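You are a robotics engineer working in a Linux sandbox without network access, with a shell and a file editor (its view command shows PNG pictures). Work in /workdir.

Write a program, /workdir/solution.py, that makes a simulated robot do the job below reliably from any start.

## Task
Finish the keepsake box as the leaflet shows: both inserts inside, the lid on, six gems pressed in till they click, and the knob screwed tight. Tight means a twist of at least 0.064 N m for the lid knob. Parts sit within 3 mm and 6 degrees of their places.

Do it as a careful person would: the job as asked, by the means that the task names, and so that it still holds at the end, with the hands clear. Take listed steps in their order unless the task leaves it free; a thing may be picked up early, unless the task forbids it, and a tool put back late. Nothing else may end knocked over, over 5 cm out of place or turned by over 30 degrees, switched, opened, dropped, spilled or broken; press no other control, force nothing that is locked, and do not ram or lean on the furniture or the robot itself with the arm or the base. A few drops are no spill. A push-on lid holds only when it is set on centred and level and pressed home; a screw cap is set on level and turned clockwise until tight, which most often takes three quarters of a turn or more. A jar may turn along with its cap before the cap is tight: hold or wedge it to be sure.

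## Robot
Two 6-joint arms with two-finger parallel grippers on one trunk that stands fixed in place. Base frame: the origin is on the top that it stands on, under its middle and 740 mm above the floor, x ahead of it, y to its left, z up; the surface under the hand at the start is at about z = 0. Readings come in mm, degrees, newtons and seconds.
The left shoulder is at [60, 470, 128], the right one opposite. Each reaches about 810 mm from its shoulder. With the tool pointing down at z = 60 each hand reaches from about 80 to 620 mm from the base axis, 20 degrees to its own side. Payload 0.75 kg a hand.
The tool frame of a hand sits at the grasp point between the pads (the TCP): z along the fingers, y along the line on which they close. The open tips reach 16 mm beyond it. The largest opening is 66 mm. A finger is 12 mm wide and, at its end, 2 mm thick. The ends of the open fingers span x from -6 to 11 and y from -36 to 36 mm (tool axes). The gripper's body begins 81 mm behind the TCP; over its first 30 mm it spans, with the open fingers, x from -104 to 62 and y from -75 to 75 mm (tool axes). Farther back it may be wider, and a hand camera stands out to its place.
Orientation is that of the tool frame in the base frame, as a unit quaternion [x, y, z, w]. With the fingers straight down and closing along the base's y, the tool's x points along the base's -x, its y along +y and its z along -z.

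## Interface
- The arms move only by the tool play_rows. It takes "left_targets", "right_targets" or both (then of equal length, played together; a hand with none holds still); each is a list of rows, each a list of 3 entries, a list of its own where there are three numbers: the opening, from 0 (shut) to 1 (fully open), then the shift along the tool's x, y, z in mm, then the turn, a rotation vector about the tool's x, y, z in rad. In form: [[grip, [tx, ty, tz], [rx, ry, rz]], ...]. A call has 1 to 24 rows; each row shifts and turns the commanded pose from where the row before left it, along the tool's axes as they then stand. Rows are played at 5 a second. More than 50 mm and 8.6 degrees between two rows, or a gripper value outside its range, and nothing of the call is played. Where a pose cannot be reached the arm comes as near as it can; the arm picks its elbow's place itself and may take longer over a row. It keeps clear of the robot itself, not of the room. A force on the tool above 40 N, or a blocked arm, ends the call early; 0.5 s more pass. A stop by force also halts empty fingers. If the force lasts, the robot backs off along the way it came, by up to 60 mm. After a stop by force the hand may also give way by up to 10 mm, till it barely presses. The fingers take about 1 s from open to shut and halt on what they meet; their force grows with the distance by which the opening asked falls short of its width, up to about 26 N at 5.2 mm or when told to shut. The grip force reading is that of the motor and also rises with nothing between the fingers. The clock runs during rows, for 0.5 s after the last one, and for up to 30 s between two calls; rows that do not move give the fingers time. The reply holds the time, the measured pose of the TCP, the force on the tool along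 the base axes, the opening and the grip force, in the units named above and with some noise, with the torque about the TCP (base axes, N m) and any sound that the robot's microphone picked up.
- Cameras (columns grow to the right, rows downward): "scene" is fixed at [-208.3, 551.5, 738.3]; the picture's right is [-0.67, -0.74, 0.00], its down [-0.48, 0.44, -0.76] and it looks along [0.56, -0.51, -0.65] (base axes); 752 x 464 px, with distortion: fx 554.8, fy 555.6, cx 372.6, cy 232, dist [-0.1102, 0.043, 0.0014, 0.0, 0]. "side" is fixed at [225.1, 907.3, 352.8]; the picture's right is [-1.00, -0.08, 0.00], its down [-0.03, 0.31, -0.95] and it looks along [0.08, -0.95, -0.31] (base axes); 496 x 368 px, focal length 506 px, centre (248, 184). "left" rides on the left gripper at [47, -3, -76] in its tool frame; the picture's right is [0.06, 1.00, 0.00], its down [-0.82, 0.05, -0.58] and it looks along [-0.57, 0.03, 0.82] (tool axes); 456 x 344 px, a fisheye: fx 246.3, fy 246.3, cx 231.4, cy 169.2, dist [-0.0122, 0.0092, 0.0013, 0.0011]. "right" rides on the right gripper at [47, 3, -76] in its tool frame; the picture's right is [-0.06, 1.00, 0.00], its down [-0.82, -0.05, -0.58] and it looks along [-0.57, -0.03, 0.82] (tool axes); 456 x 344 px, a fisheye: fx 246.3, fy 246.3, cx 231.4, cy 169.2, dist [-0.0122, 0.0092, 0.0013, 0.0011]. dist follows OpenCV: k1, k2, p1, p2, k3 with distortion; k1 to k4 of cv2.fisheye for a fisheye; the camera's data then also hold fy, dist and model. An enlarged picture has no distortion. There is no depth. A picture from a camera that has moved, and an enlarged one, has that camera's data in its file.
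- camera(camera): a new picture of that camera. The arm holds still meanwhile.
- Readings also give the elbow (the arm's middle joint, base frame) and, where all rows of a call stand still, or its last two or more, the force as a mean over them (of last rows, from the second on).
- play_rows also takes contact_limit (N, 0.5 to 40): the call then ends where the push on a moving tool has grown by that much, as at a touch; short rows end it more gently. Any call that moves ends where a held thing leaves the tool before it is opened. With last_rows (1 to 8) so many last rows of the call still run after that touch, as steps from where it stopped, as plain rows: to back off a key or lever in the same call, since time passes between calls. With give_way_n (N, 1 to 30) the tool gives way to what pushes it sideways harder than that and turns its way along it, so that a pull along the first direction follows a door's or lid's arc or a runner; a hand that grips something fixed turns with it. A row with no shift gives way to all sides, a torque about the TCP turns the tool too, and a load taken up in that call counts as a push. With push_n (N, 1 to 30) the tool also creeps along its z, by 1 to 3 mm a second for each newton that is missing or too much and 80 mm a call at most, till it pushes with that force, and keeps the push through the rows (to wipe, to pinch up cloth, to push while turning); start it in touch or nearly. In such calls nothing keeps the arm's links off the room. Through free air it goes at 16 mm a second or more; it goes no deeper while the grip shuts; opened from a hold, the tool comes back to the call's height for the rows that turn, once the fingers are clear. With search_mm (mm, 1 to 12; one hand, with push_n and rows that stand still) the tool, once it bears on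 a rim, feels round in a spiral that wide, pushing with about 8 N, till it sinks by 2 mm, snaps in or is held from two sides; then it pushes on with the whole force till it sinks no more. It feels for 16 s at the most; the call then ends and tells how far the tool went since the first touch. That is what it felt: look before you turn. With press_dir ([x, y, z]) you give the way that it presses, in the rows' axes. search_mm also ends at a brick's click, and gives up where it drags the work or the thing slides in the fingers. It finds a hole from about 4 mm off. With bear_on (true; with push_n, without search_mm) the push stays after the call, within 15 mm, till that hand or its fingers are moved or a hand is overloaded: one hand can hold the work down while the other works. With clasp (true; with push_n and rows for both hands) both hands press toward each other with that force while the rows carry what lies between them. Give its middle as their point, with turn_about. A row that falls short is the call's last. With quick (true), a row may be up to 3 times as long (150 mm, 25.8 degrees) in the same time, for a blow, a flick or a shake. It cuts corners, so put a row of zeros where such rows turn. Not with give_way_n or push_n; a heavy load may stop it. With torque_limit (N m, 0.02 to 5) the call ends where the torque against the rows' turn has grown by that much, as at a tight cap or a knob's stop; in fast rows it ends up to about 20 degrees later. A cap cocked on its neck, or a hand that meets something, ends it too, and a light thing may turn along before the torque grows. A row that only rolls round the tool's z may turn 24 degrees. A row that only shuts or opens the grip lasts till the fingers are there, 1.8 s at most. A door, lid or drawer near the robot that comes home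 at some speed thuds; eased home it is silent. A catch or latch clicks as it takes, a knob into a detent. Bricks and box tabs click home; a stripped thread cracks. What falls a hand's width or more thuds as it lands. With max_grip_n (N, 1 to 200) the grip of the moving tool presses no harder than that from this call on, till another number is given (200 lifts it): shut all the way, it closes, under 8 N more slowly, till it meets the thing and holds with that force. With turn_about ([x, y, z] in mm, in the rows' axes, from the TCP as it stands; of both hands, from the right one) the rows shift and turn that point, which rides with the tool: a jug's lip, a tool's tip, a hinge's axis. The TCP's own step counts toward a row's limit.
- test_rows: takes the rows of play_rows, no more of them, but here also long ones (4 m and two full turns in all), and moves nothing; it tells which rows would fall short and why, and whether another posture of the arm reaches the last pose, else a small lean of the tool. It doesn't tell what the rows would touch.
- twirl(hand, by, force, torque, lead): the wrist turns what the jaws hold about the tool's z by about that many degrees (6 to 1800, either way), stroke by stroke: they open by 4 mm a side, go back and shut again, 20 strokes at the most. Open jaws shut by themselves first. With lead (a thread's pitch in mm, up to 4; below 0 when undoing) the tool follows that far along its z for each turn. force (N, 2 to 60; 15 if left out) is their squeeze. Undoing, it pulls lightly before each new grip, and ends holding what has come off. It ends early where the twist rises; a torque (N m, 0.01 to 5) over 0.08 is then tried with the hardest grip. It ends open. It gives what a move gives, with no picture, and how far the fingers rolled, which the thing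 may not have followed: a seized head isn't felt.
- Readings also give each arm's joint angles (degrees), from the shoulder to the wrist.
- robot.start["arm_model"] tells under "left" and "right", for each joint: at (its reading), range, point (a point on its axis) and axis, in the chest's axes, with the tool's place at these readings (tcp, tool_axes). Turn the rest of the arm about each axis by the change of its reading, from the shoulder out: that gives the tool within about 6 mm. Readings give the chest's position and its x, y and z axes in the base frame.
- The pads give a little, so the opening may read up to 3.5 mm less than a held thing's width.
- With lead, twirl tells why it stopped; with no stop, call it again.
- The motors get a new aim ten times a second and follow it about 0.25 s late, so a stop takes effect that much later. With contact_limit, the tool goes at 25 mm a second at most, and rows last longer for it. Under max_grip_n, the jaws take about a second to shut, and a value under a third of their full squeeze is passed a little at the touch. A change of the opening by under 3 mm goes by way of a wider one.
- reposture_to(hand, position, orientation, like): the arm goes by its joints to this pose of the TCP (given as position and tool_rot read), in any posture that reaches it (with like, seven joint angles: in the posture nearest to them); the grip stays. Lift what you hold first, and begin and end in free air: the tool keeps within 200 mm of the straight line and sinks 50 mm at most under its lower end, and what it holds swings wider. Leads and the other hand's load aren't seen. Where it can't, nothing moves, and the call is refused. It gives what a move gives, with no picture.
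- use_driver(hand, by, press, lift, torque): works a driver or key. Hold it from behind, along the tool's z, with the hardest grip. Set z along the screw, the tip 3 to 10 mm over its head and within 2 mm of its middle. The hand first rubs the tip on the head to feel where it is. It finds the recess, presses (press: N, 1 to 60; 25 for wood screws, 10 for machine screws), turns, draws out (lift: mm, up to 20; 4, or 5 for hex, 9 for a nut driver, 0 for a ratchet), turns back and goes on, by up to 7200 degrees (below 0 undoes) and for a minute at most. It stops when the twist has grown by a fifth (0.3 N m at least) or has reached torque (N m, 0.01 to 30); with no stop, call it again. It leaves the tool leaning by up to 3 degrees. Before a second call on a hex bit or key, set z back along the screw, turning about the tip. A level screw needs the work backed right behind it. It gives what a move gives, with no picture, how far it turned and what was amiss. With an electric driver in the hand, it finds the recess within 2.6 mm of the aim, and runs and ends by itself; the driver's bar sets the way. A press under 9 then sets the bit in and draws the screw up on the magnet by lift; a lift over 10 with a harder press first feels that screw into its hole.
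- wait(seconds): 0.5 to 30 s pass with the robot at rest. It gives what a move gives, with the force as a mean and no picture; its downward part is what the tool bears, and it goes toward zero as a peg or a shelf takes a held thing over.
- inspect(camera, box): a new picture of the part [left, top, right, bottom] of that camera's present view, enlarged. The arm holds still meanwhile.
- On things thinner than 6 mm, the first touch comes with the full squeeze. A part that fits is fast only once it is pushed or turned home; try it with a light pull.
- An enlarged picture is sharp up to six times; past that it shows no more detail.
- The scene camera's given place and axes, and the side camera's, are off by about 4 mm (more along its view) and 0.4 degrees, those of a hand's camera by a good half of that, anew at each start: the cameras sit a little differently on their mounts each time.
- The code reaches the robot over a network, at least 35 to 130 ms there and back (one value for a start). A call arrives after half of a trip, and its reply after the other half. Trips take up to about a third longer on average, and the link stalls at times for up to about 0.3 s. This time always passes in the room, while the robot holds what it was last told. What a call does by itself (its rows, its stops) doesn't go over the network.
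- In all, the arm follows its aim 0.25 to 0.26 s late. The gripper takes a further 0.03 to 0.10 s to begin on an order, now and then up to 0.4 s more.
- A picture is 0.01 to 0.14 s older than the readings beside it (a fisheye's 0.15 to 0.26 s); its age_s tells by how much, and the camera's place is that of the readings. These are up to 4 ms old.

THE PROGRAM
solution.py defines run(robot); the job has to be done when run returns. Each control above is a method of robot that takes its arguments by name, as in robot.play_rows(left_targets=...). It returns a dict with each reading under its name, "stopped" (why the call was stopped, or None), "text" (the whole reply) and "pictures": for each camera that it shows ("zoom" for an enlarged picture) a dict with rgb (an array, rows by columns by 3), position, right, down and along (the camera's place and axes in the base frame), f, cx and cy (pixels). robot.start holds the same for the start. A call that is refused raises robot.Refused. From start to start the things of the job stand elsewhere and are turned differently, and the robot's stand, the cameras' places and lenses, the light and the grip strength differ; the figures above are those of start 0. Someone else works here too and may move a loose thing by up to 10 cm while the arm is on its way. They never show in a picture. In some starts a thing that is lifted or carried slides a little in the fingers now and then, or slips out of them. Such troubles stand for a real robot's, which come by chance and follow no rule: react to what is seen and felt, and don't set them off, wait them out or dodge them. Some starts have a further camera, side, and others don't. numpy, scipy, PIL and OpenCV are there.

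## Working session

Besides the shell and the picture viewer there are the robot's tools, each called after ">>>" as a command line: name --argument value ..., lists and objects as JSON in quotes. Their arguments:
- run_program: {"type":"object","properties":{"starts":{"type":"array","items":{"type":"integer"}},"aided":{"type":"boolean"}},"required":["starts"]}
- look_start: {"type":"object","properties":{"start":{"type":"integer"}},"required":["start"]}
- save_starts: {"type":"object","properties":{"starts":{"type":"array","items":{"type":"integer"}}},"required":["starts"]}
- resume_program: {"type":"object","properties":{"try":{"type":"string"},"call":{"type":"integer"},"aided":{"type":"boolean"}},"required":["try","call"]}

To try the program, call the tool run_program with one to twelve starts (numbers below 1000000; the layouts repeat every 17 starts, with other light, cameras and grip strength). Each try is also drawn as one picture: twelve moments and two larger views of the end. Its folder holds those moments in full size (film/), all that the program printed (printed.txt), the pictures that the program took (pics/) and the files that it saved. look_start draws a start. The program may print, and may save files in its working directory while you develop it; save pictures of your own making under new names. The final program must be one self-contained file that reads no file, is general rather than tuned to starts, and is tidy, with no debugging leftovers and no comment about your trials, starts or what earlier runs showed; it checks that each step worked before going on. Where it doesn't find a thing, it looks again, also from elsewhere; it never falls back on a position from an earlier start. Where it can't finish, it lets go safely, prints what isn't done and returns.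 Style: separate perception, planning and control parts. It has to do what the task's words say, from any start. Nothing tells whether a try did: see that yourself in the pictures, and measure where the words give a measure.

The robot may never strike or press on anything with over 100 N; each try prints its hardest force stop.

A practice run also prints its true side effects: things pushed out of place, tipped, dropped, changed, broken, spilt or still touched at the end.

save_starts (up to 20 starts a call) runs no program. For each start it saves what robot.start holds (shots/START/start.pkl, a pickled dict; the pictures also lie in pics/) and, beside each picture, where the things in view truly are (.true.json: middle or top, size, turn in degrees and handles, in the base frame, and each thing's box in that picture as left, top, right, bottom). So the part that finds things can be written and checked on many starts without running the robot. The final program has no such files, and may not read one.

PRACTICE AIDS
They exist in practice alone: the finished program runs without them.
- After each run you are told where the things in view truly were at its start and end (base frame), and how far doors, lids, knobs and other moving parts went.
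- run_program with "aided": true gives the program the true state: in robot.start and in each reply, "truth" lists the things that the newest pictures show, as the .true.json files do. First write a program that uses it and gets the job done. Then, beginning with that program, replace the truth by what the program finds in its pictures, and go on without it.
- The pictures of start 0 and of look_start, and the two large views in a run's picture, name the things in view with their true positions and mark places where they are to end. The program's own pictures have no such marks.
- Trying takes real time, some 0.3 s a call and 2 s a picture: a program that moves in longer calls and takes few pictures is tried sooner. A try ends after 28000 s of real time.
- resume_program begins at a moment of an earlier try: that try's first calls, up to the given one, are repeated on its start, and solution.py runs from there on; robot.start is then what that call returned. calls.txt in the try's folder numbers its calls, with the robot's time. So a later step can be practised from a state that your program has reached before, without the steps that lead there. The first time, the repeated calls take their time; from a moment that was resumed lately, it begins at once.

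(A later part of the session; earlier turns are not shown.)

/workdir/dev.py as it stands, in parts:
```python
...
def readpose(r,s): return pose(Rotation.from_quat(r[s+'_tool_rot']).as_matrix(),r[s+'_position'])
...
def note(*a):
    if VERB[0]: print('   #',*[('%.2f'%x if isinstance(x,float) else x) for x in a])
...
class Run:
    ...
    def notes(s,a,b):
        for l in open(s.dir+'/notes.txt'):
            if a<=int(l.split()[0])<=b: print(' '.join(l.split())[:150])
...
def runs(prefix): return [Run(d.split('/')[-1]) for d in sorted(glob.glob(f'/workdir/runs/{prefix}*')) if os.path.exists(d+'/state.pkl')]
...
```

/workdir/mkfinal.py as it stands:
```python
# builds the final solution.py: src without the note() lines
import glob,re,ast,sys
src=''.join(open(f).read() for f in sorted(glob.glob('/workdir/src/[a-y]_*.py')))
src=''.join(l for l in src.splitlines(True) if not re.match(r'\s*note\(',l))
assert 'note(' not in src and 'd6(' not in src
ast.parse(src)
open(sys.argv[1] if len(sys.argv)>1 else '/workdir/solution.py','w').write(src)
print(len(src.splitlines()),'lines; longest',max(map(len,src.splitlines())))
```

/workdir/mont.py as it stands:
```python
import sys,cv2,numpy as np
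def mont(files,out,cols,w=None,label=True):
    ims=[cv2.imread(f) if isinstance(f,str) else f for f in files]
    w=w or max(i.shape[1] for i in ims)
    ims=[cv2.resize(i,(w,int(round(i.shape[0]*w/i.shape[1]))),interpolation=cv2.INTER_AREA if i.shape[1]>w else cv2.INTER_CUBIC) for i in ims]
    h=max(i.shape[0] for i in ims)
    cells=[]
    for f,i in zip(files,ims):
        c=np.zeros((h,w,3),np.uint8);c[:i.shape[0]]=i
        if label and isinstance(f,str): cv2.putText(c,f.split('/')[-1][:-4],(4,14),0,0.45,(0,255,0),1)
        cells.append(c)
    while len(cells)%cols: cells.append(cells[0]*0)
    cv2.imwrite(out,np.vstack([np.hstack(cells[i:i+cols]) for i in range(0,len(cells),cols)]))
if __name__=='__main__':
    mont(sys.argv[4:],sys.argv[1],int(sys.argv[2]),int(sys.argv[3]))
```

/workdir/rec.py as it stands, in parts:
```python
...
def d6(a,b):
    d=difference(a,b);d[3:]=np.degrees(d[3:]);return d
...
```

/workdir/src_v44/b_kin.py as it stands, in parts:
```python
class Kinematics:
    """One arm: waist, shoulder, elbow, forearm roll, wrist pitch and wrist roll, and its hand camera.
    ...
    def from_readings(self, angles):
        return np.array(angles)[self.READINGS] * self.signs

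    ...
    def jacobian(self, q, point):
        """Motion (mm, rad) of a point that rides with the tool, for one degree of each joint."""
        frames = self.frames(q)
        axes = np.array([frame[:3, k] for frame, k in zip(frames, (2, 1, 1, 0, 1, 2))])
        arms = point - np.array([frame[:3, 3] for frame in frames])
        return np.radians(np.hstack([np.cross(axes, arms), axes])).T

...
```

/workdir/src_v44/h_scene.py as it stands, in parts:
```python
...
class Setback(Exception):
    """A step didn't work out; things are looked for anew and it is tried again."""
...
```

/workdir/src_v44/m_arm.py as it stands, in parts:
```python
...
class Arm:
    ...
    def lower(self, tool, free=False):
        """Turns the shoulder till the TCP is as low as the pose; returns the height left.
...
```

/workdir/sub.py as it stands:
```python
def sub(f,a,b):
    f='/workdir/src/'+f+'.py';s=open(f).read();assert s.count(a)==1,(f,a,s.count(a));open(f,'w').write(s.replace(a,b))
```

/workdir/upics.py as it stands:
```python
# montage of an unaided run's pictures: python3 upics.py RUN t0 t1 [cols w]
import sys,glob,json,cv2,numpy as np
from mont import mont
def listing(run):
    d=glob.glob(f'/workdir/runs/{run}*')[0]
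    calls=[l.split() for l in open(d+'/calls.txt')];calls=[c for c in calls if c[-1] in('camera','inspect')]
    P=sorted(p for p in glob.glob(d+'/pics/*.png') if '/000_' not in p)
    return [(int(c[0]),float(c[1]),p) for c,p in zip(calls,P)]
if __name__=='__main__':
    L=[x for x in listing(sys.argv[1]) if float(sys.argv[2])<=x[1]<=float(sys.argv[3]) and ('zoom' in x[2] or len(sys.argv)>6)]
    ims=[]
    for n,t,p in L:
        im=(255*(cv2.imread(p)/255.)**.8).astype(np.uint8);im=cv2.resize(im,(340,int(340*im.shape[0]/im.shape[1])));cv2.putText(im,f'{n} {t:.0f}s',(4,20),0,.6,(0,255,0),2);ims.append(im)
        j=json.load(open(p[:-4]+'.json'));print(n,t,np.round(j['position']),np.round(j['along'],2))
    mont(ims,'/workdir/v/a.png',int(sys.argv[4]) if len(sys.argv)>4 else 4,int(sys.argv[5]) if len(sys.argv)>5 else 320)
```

View /workdir/runs/045_start403/film.png

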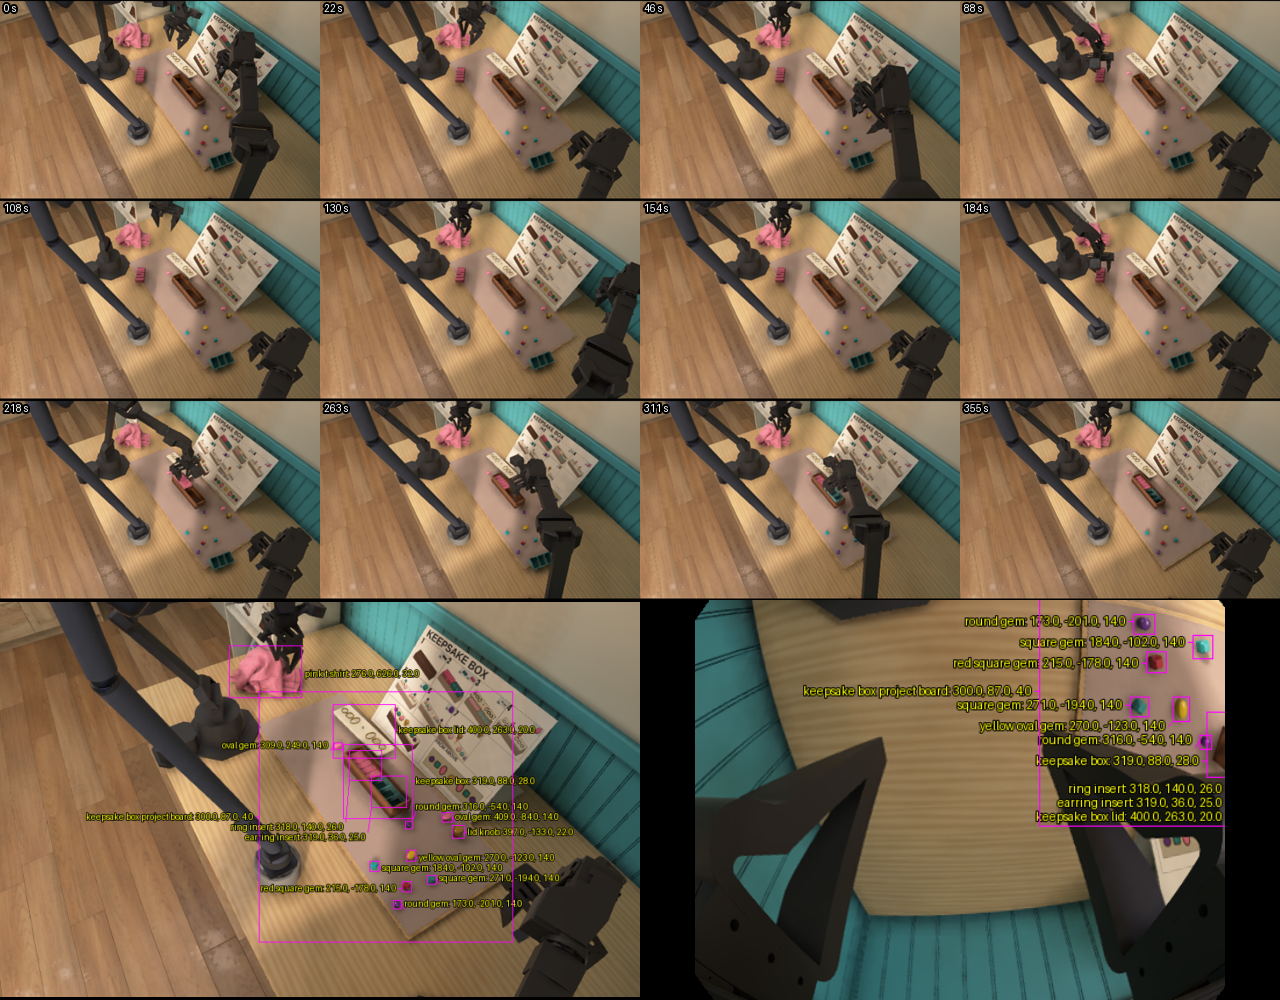

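```bash
cd /workdir && export OMP_NUM_THREADS=1 && sed -n 110,200p src/k_plan.py; cat > t133.py <<'E'
from dev import *
rows=[]
for pre in sys.argv[1:]:
  for r in runs(pre):
    L=[l.split() for l in open(r.dir+'/notes.txt')];K={s:Kinematics(r.st,s) for s in('left','right')}
    v=lambda x:np.array([float(t.strip('[]')) for t in x[2:] if t.strip('[]')])
    for i,w in enumerate(L):
        if w[1]=='lowered':
            pl=[x for x in L[:i] if x[1]=='PLAN'][-1];n=int(w[0]);kw,rep=r.C[n-1][1:]
            side='left' if 'left_targets' in kw else 'right';T=readpose(rep,side);q=K[side].from_readings(rep[side+'_joint angles'])
            J=K[side].jacobian(q,T[:3,3])[:3,1];sl=J@T[:3,1]/abs(J[2])
            nx=[x for x in L[i+1:i+4] if x[1]=='gripped'][0];F=max(r.C[k][2][side+'_wrist_force'][2] for k in range(n-2,n))
            rows.append((r.name,n,' '.join(pl[2:5]),sl,v(w)[2],F,rep[side+'_grip_width'],float(nx[2]),float(nx[3])))
print(len(rows));Z=np.array([x[4] for x in rows]);print(np.histogram(Z,[-5,0,1,2,3,4,5,7,20]))
print(np.histogram([abs(x[3]) for x in rows],[0,.1,.2,.3,.4,.6,1]))
for x in rows:
    if x[4]>3 or abs(x[3])>.33 or x[5]>22 or not -4.5<x[7]-x[8]<3: print(*[('%.2f'%y if isinstance(y,float) else y) for y in x])
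E
python3 t133.py 045 043 041 040 039 038 035 034 033 032 031 030
```

```text
def takes(arms, part, ways, scene, screens):
    """The grasps, given as (yaw, lean), with which a part can be picked up, as (cost, arm, grasp), cheapest first."""
    found, manners = [], [(7.0, 0.0, 0.0), (4.0, 0.0, 0.0), (4.0, 2.5, 0.0)]
    if not part.kind.small and scene.over_work(part.place):
        manners += [(4.0, 2.5, -34.0), (4.0, 2.5, 34.0)]
    if part.kind.small and part.points[:, 2].min() < BOARD_TOP / 2:
        screens = screens + scene.ground()[1:]
    for yaw, lean in ways:
        for gap, higher, along in manners:
            grasp = Grasp(part.kind, yaw, lean, gap, higher, along)
            tool = part.place @ grasp.hold
            slant = np.degrees(np.arccos(np.clip(-tool[2, 2], -1, 1)))
            efforts = [(strain(arm, tool), arm) for arm in arms if slant < 50]
            efforts = [(effort, arm) for effort, arm in efforts if effort is not None]
            if efforts and clearance(blades(tool, (grasp.opening,)), scene.ground()) > 0:
                room = grasp.room(tool, screens)
                cost = slant / 8 + max(10 - room, 0) / 2 + (7 - gap + higher) * 0.6 + abs(along) / 10 + grasp.width / 5
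                found += [(cost + effort, arm, grasp) for effort, arm in efforts if room > 1]
                if room > 6:
                    break
    return sorted(found, key=lambda take: take[0])


def plan_fitting(arms, part, step, scene, screens):
    """The best carry straight to the part's seat, or None. A part that lies askew or on the work needs a stopover."""
    kind, plans = part.kind, []
    if tilt_of(part.place) > (8 if kind.small else 25) or scene.over_work(part.place):
        return None
    ways = [(yaw, lean) for yaw in range(0, 360, kind.period) for lean in ((0,) if kind.small else LEANS)]
    if kind.small:
        arms = fitters(arms, scene.work.place @ step.seat)
    for cost, arm, grasp in takes(arms, part, ways, scene, screens)[:8]:
        for spin in kind.turns():
            place = scene.work.place @ step.seat @ spin
            tool = place @ grasp.hold
            effort = strain(arm, tool)
            if effort is not None:
                openings = grasp.width, min(grasp.width + RELEASE_GAP, FULL_OPENING)
                room = hand_room(tool, openings, [scene.leaflet.screen] + scene.fitted_screens())
                blind = 0 if kind.small else -(inverse(scene.work.place) @ tool)[0, 0] * step.seat[0, 3] / 40
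                if room > 1:
                    plans.append(Transfer(cost + effort + blind + max(8 - room, 0) / 2, arm, grasp, place, True))
    return min(plans, key=lambda plan: plan.cost, default=None)


def plan_touch(arms, place, hold, screens, roll=None):
    """The handiest arm and tool pose for a hold that is free to turn about a place's z; roll: the wrist's angle."""
    found = []
    for arm in arms:
        for heading in range(0, 360, 10):
            tool = place @ turn("z", heading) @ hold
            effort = strain(arm, tool)
            if effort is not None and hand_room(tool, (0,), screens) > 1:
                q = arm.model.solve(tool)
                off = np.abs(q - arm.q).sum() / 300 if roll is None else abs(q[5] - roll) / 10
                found.append((effort + off + 2 * arm.parked, arm, tool))
    if not found:
        raise Setback("no hand gets at the part")
    return min(found, key=lambda way: way[0])[1:]


def stance(kind, yaw, lean):
    """How a part so grasped can be set down, as (roll about the closing line, degrees left to its weight), or None."""
    for roll in (0, 90, -90, 180, -180):
        short = min(max(lean + roll, -42), 36) - (lean + roll)
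        if abs(short) <= 15 and (roll % 180 == 0 or kind.period != 180 or yaw % 180):
            return roll, short
    return None


def free_spots(arms, part, seat, scene, screens):
    """Spots on the board with room round them, the handiest for going on to the seat first."""
    kind, spots = part.kind, []
    reach = BOARD_HALF - kind.size[1] / 2 - 18
    for x, y in np.mgrid[-reach[0]:reach[0]:20, -reach[1]:reach[1]:20].reshape(2, -1).T:
        spot = apply(scene.board.place, (x, y, 0))
        room = clearance(spot[None] + 6 * UP, screens) - kind.size[1] / 2
        efforts = [strain(arm, shift(*spot) @ turn("y", 180)) for arm in fitters(arms, seat) if room > 12]
        efforts = [effort for effort in efforts if effort is not None]
        if efforts:
            detour = sum(np.linalg.norm(spot[:2] - end[:2, 3]) for end in (part.place, seat))
            spots.append((min(efforts) + (50 - room) / 8 + detour / 150, spot))
    return sorted(spots, key=lambda spot: spot[0])


def stands(arm, kind, grasp, attitude, spot, screens):
    """The ways to set a held part down on a spot, as (cost, heading, place), the cheapest first."""
    found = []
    for heading in range(0, 360, 30):
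        place = kind.laid(turn("z", heading) @ attitude, spot)
        effort = strain(arm, place @ grasp.hold)
416
(array([290, 115,   6,   4,   0,   0,   0,   1]), array([-5,  0,  1,  2,  3,  4,  5,  7, 20]))
(array([198, 120,  73,  16,   8,   1]), array([0. , 0.1, 0.2, 0.3, 0.4, 0.6, 1. ]))
045_start194 39 the ring insert 0.33 -0.11 3.10 60.10 45.00 46.00
045_start330 39 the ring insert 0.34 -0.31 1.40 60.00 45.00 46.00
045_start403 35 the ring insert -0.42 9.08 34.80 60.50 54.00 46.00
045_start403 79 the ring insert -0.45 0.50 1.90 60.10 44.70 46.00
045_start403 118 the earring insert 0.48 -0.19 2.60 60.10 44.90 46.00
043_start151 218 the right oval 0.53 -0.93 2.20 30.00 14.40 16.00
043_start194 39 the ring insert 0.34 -1.00 2.90 60.10 45.40 46.00
043_start194 161 the earring insert -0.07 -2.16 3.40 60.10 0.00 46.00
043_start330 36 the ring insert 0.34 -0.38 3.40 60.00 45.20 46.00
043_start344 389 the left round 0.39 -0.58 2.30 29.10 13.10 14.60
041_start400 36 the ring insert -0.34 0.34 3.00 60.10 45.00 46.00
041_start400 86 the ring insert 0.47 -1.28 2.20 53.90 31.90 46.00
041_start403 37 the ring insert -0.44 0.34 3.00 60.10 44.70 46.00
041_start403 143 the earring insert 0.46 -0.48 0.90 60.10 44.70 46.00
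035_start242 386 the left round 0.42 -0.18 0.20 28.60 13.20 14.60
035_start330 38 the ring insert 0.33 -0.15 2.90 60.00 45.10 46.00
035_start344 524 the left round -0.39 -1.24 2.80 29.10 13.30 14.60
035_start366 37 the ring insert -0.34 0.65 1.30 60.00 45.00 46.00
035_start366 239 the right oval 0.62 0.08 0.90 30.00 14.40 16.00
```

```bash
cd /workdir && export OMP_NUM_THREADS=1 && python3 - <<'E'
from sub import sub
sub('k_plan','''    found, manners = [], [(7.0, 0.0, 0.0), (4.0, 0.0, 0.0), (4.0, 2.5, 0.0)]
''','''    found, manners = [], [(7.0, 0.0, 0.0), (4.0, 0.0, 0.0), (4.0, 2.5, 0.0)]
    if part.kind.name.endswith("insert"):
        manners.insert(0, (10.0, 0.0, 0.0))
''')
sub('k_plan','(7 - gap + higher) * 0.6','(max(7 - gap, 0) + higher) * 0.6')
sub('p_job','''        arm.lower(part.place @ grasp.hold, free=True)
        note("lowered", d6(arm.tool, part.place @ grasp.hold))
''','''        if arm.lower(part.place @ grasp.hold, free=True) > 5.5:
            raise Setback(f"the fingers don't get down beside the {part.kind.name}")
        note("lowered", d6(arm.tool, part.place @ grasp.hold))
''')
E
rm -f v/a.png; python3 upics.py 044_start429 470 900 5 320
```

```text
192 472.7 [388. -10. 196.] [-0.53 -0.15 -0.83]
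194 477.1 [ 476. -117.  164.] [-0.6   0.6  -0.53]
197 484.1 [339. -56. 218.] [ 0.43  0.38 -0.82]
223 554.7 [387. -11. 197.] [-0.53 -0.15 -0.83]
225 559.0 [ 475. -118.  166.] [-0.6   0.6  -0.53]
227 564.9 [362. -67. 221.] [ 0.19  0.54 -0.82]
241 600.2 [390.  -6. 188.] [-0.53 -0.16 -0.83]
243 604.5 [ 478. -116.  164.] [-0.6   0.6  -0.53]
272 676.8 [393.  -7. 194.] [-0.53 -0.16 -0.83]
274 681.2 [ 482. -114.  164.] [-0.61  0.59 -0.53]
277 689.4 [326. -29. 206.] [ 0.57  0.11 -0.82]
303 760.0 [392.  -8. 195.] [-0.53 -0.15 -0.83]
305 764.5 [ 479. -115.  164.] [-0.6   0.6  -0.53]
308 771.5 [340. -52. 211.] [ 0.43  0.38 -0.82]
334 841.7 [391.  -8. 194.] [-0.53 -0.16 -0.83]
336 846.1 [ 481. -114.  162.] [-0.61  0.59 -0.53]
338 851.8 [366. -64. 219.] [ 0.18  0.54 -0.83]
```

View /workdir/v/a.png

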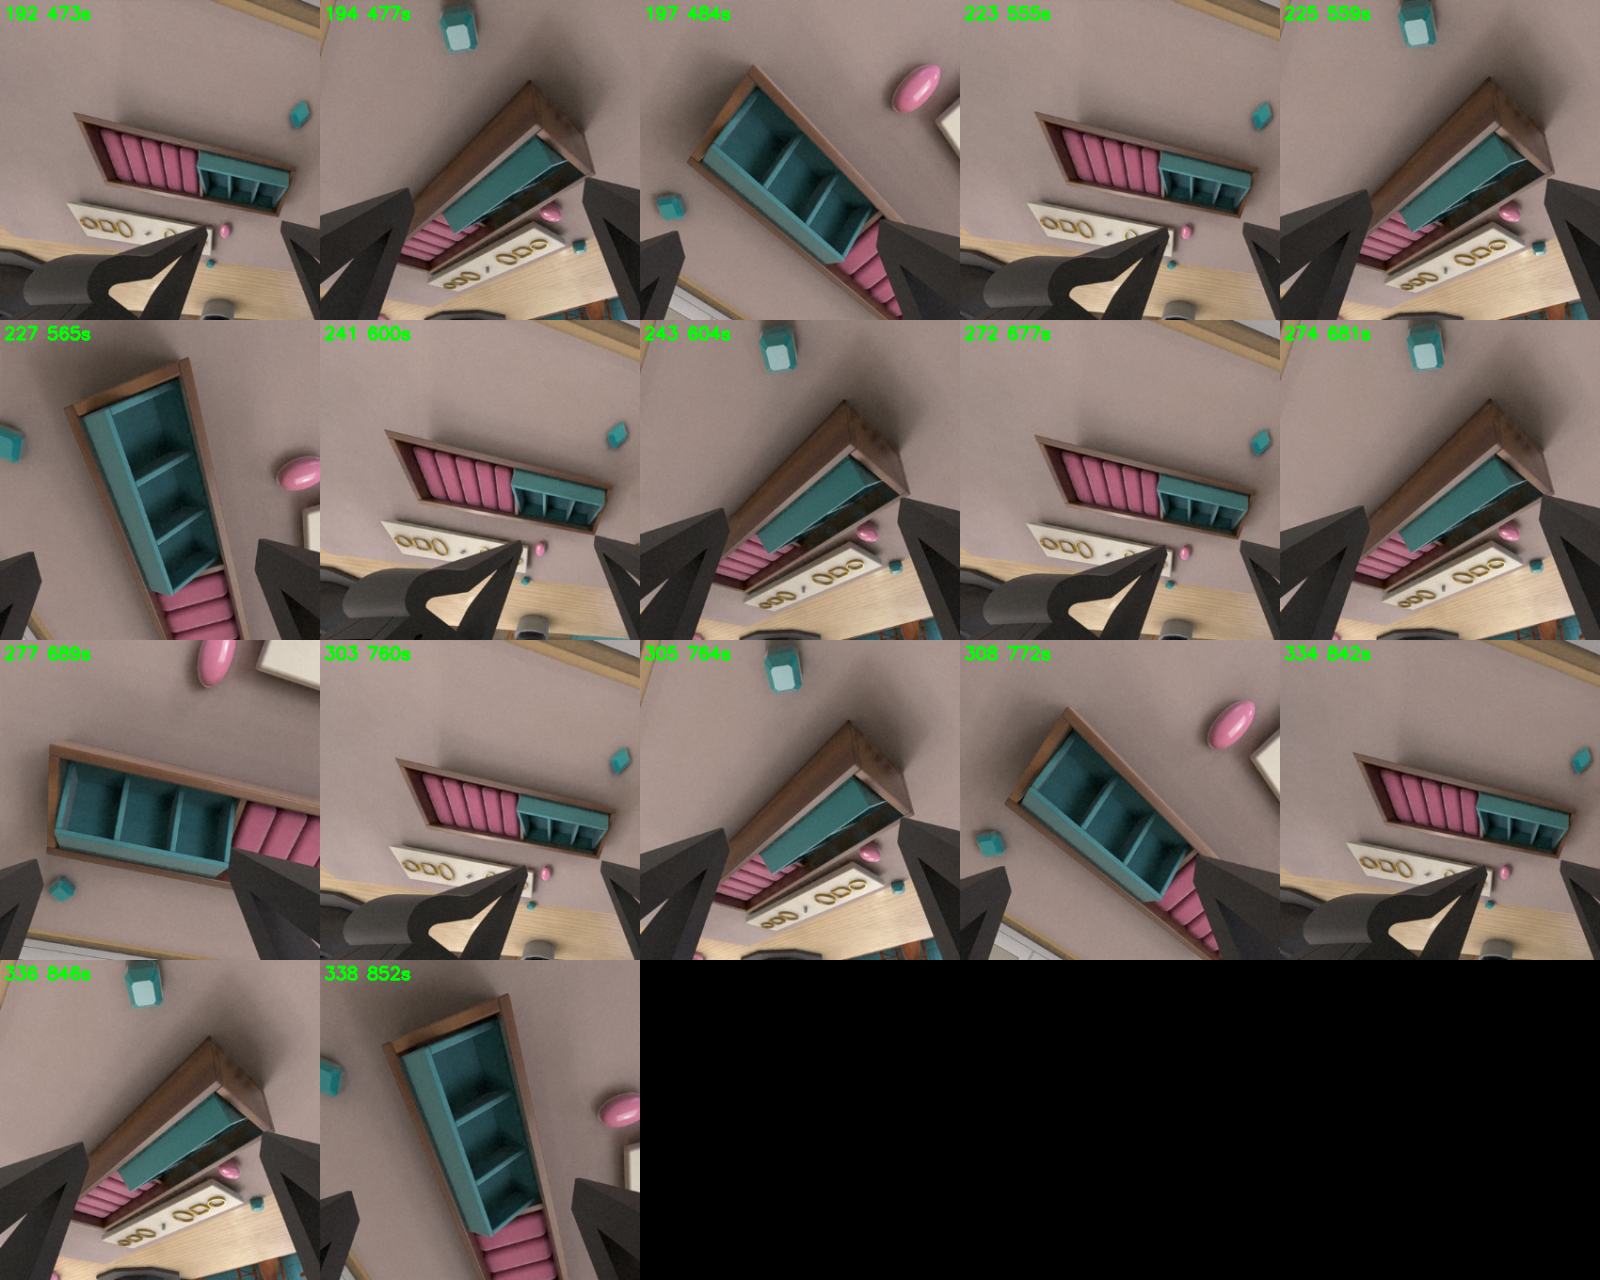

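```bash
cd /workdir && for r in 029 030 031 032 033 034 035 036 037 042 043 044 045; do ls -d runs/${r}_* | wc -l; done | tr '\n' ' '; echo; cat runs/0{29,30,31,32,33,34,35,36,37,42,43,44,45}_*/printed.txt | grep "^Fitting" | sed 's/^Fitting [^:]*: //' | sort | uniq -c | sort -rn; grep -l "insert slipped" runs/0*/printed.txt; grep -c "lid slipped" runs/0{29,30,31,32,33,34,35,36,37,42,43,44}_*/printed.txt | grep -v ":0"
```

```text
10 3 0 0 0 0 12 12 5 12 10 12 12 
     29 the lid isn't where it was.
     10 the knob isn't where it was.
      8 the square gem isn't where it was.
      8 the earring insert isn't in its seat.
      7 what was taken for the earring insert is something else, or lies upside down.
      5 the oval gem isn't where it was.
      5 the lid slipped out of the fingers.
      5 the gem doesn't click.
      4 what was taken for the knob is something else, or lies upside down.
      4 the ring insert isn't in its seat.
      4 the oval gem slipped out of the fingers.
      3 the lid isn't in its seat.
      2 the round gem isn't where it was.
      1 the ring insert isn't where it was.
      1 the oval gem slipped in the fingers.
      1 the lid doesn't go in.
      1 the fingers missed the ring insert.
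      1 the fingers missed the oval gem.
      1 the fingers missed the earring insert.
      1 the earring insert isn't where it was.
      1 the box isn't where it was.
runs/023_start121/printed.txt
runs/035_start344/printed.txt:2
runs/042_start422/printed.txt:1
runs/044_start433/printed.txt:1
runs/044_start439/printed.txt:1ls: cannot access 'runs/031_*': No such file or directory
ls: cannot access 'runs/032_*': No such file or directory
ls: cannot access 'runs/033_*': No such file or directory
ls: cannot access 'runs/034_*': No such file or directory
cat: 'runs/031_*/printed.txt': No such file or directory
cat: 'runs/032_*/printed.txt': No such file or directory
cat: 'runs/033_*/printed.txt': No such file or directory
cat: 'runs/034_*/printed.txt': No such file or directory
grep: runs/031_*/printed.txt: No such file or directory
grep: runs/032_*/printed.txt: No such file or directory
grep: runs/033_*/printed.txt: No such file or directory
grep: runs/034_*/printed.txt: No such file or directory
```

```bash
cd /workdir && export OMP_NUM_THREADS=1 && python3 mkfinal.py && python3 undef.py solution.py | grep -v "unused local"; awk 'length>126' solution.py; grep -n "note(\|d6\|truth" solution.py; cp solution.py final_v46.py; rm -rf src_v46; cp -r src src_v46; python3 -c "import solution"; diff final_v44.py final_v46.py
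```

```text
2198 lines; longest 127
unused globals {'run'}
unused methods []
unused attrs set()
                cost = slant / 8 + max(10 - room, 0) / 2 + (max(7 - gap, 0) + higher) * 0.6 + abs(along) / 10 + grasp.width / 5
1213,1214c1213,1216
< STEPS = [Step("the ring insert", "ring insert", shift(-51, 0, 5), 35.0, 13.0),
<          Step("the earring insert", "earring insert", shift(51, 0, 5), 35.0, 14.0),
---
> # An insert is let go while the fingertips are still well above the box's rim: lower down, they get wedged beside it.
> # The ring insert hangs about 3 mm lower than its soft outline tells.
> STEPS = [Step("the ring insert", "ring insert", shift(-51, 0, 5), 38.0, 10.5),
>          Step("the earring insert", "earring insert", shift(51, 0, 5), 34.5, 10.5),
1302a1305,1306
>     if part.kind.name.endswith("insert"):
>         manners.insert(0, (10.0, 0.0, 0.0))
1316c1320
<                 cost = slant / 8 + max(10 - room, 0) / 2 + (7 - gap + higher) * 0.6 + abs(along) / 10 + grasp.width / 5
---
>                 cost = slant / 8 + max(10 - room, 0) / 2 + (max(7 - gap, 0) + higher) * 0.6 + abs(along) / 10 + grasp.width / 5
1898c1902,1903
<         arm.lower(part.place @ grasp.hold, free=True)
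---
>         if arm.lower(part.place @ grasp.hold, free=True) > 5.5:
>             raise Setback(f"the fingers don't get down beside the {part.kind.name}")
2079c2084
<         arm.slide(self.entry(arm, step, outward, 5.5))
---
>         arm.slide(self.entry(arm, step, outward, 6))
```

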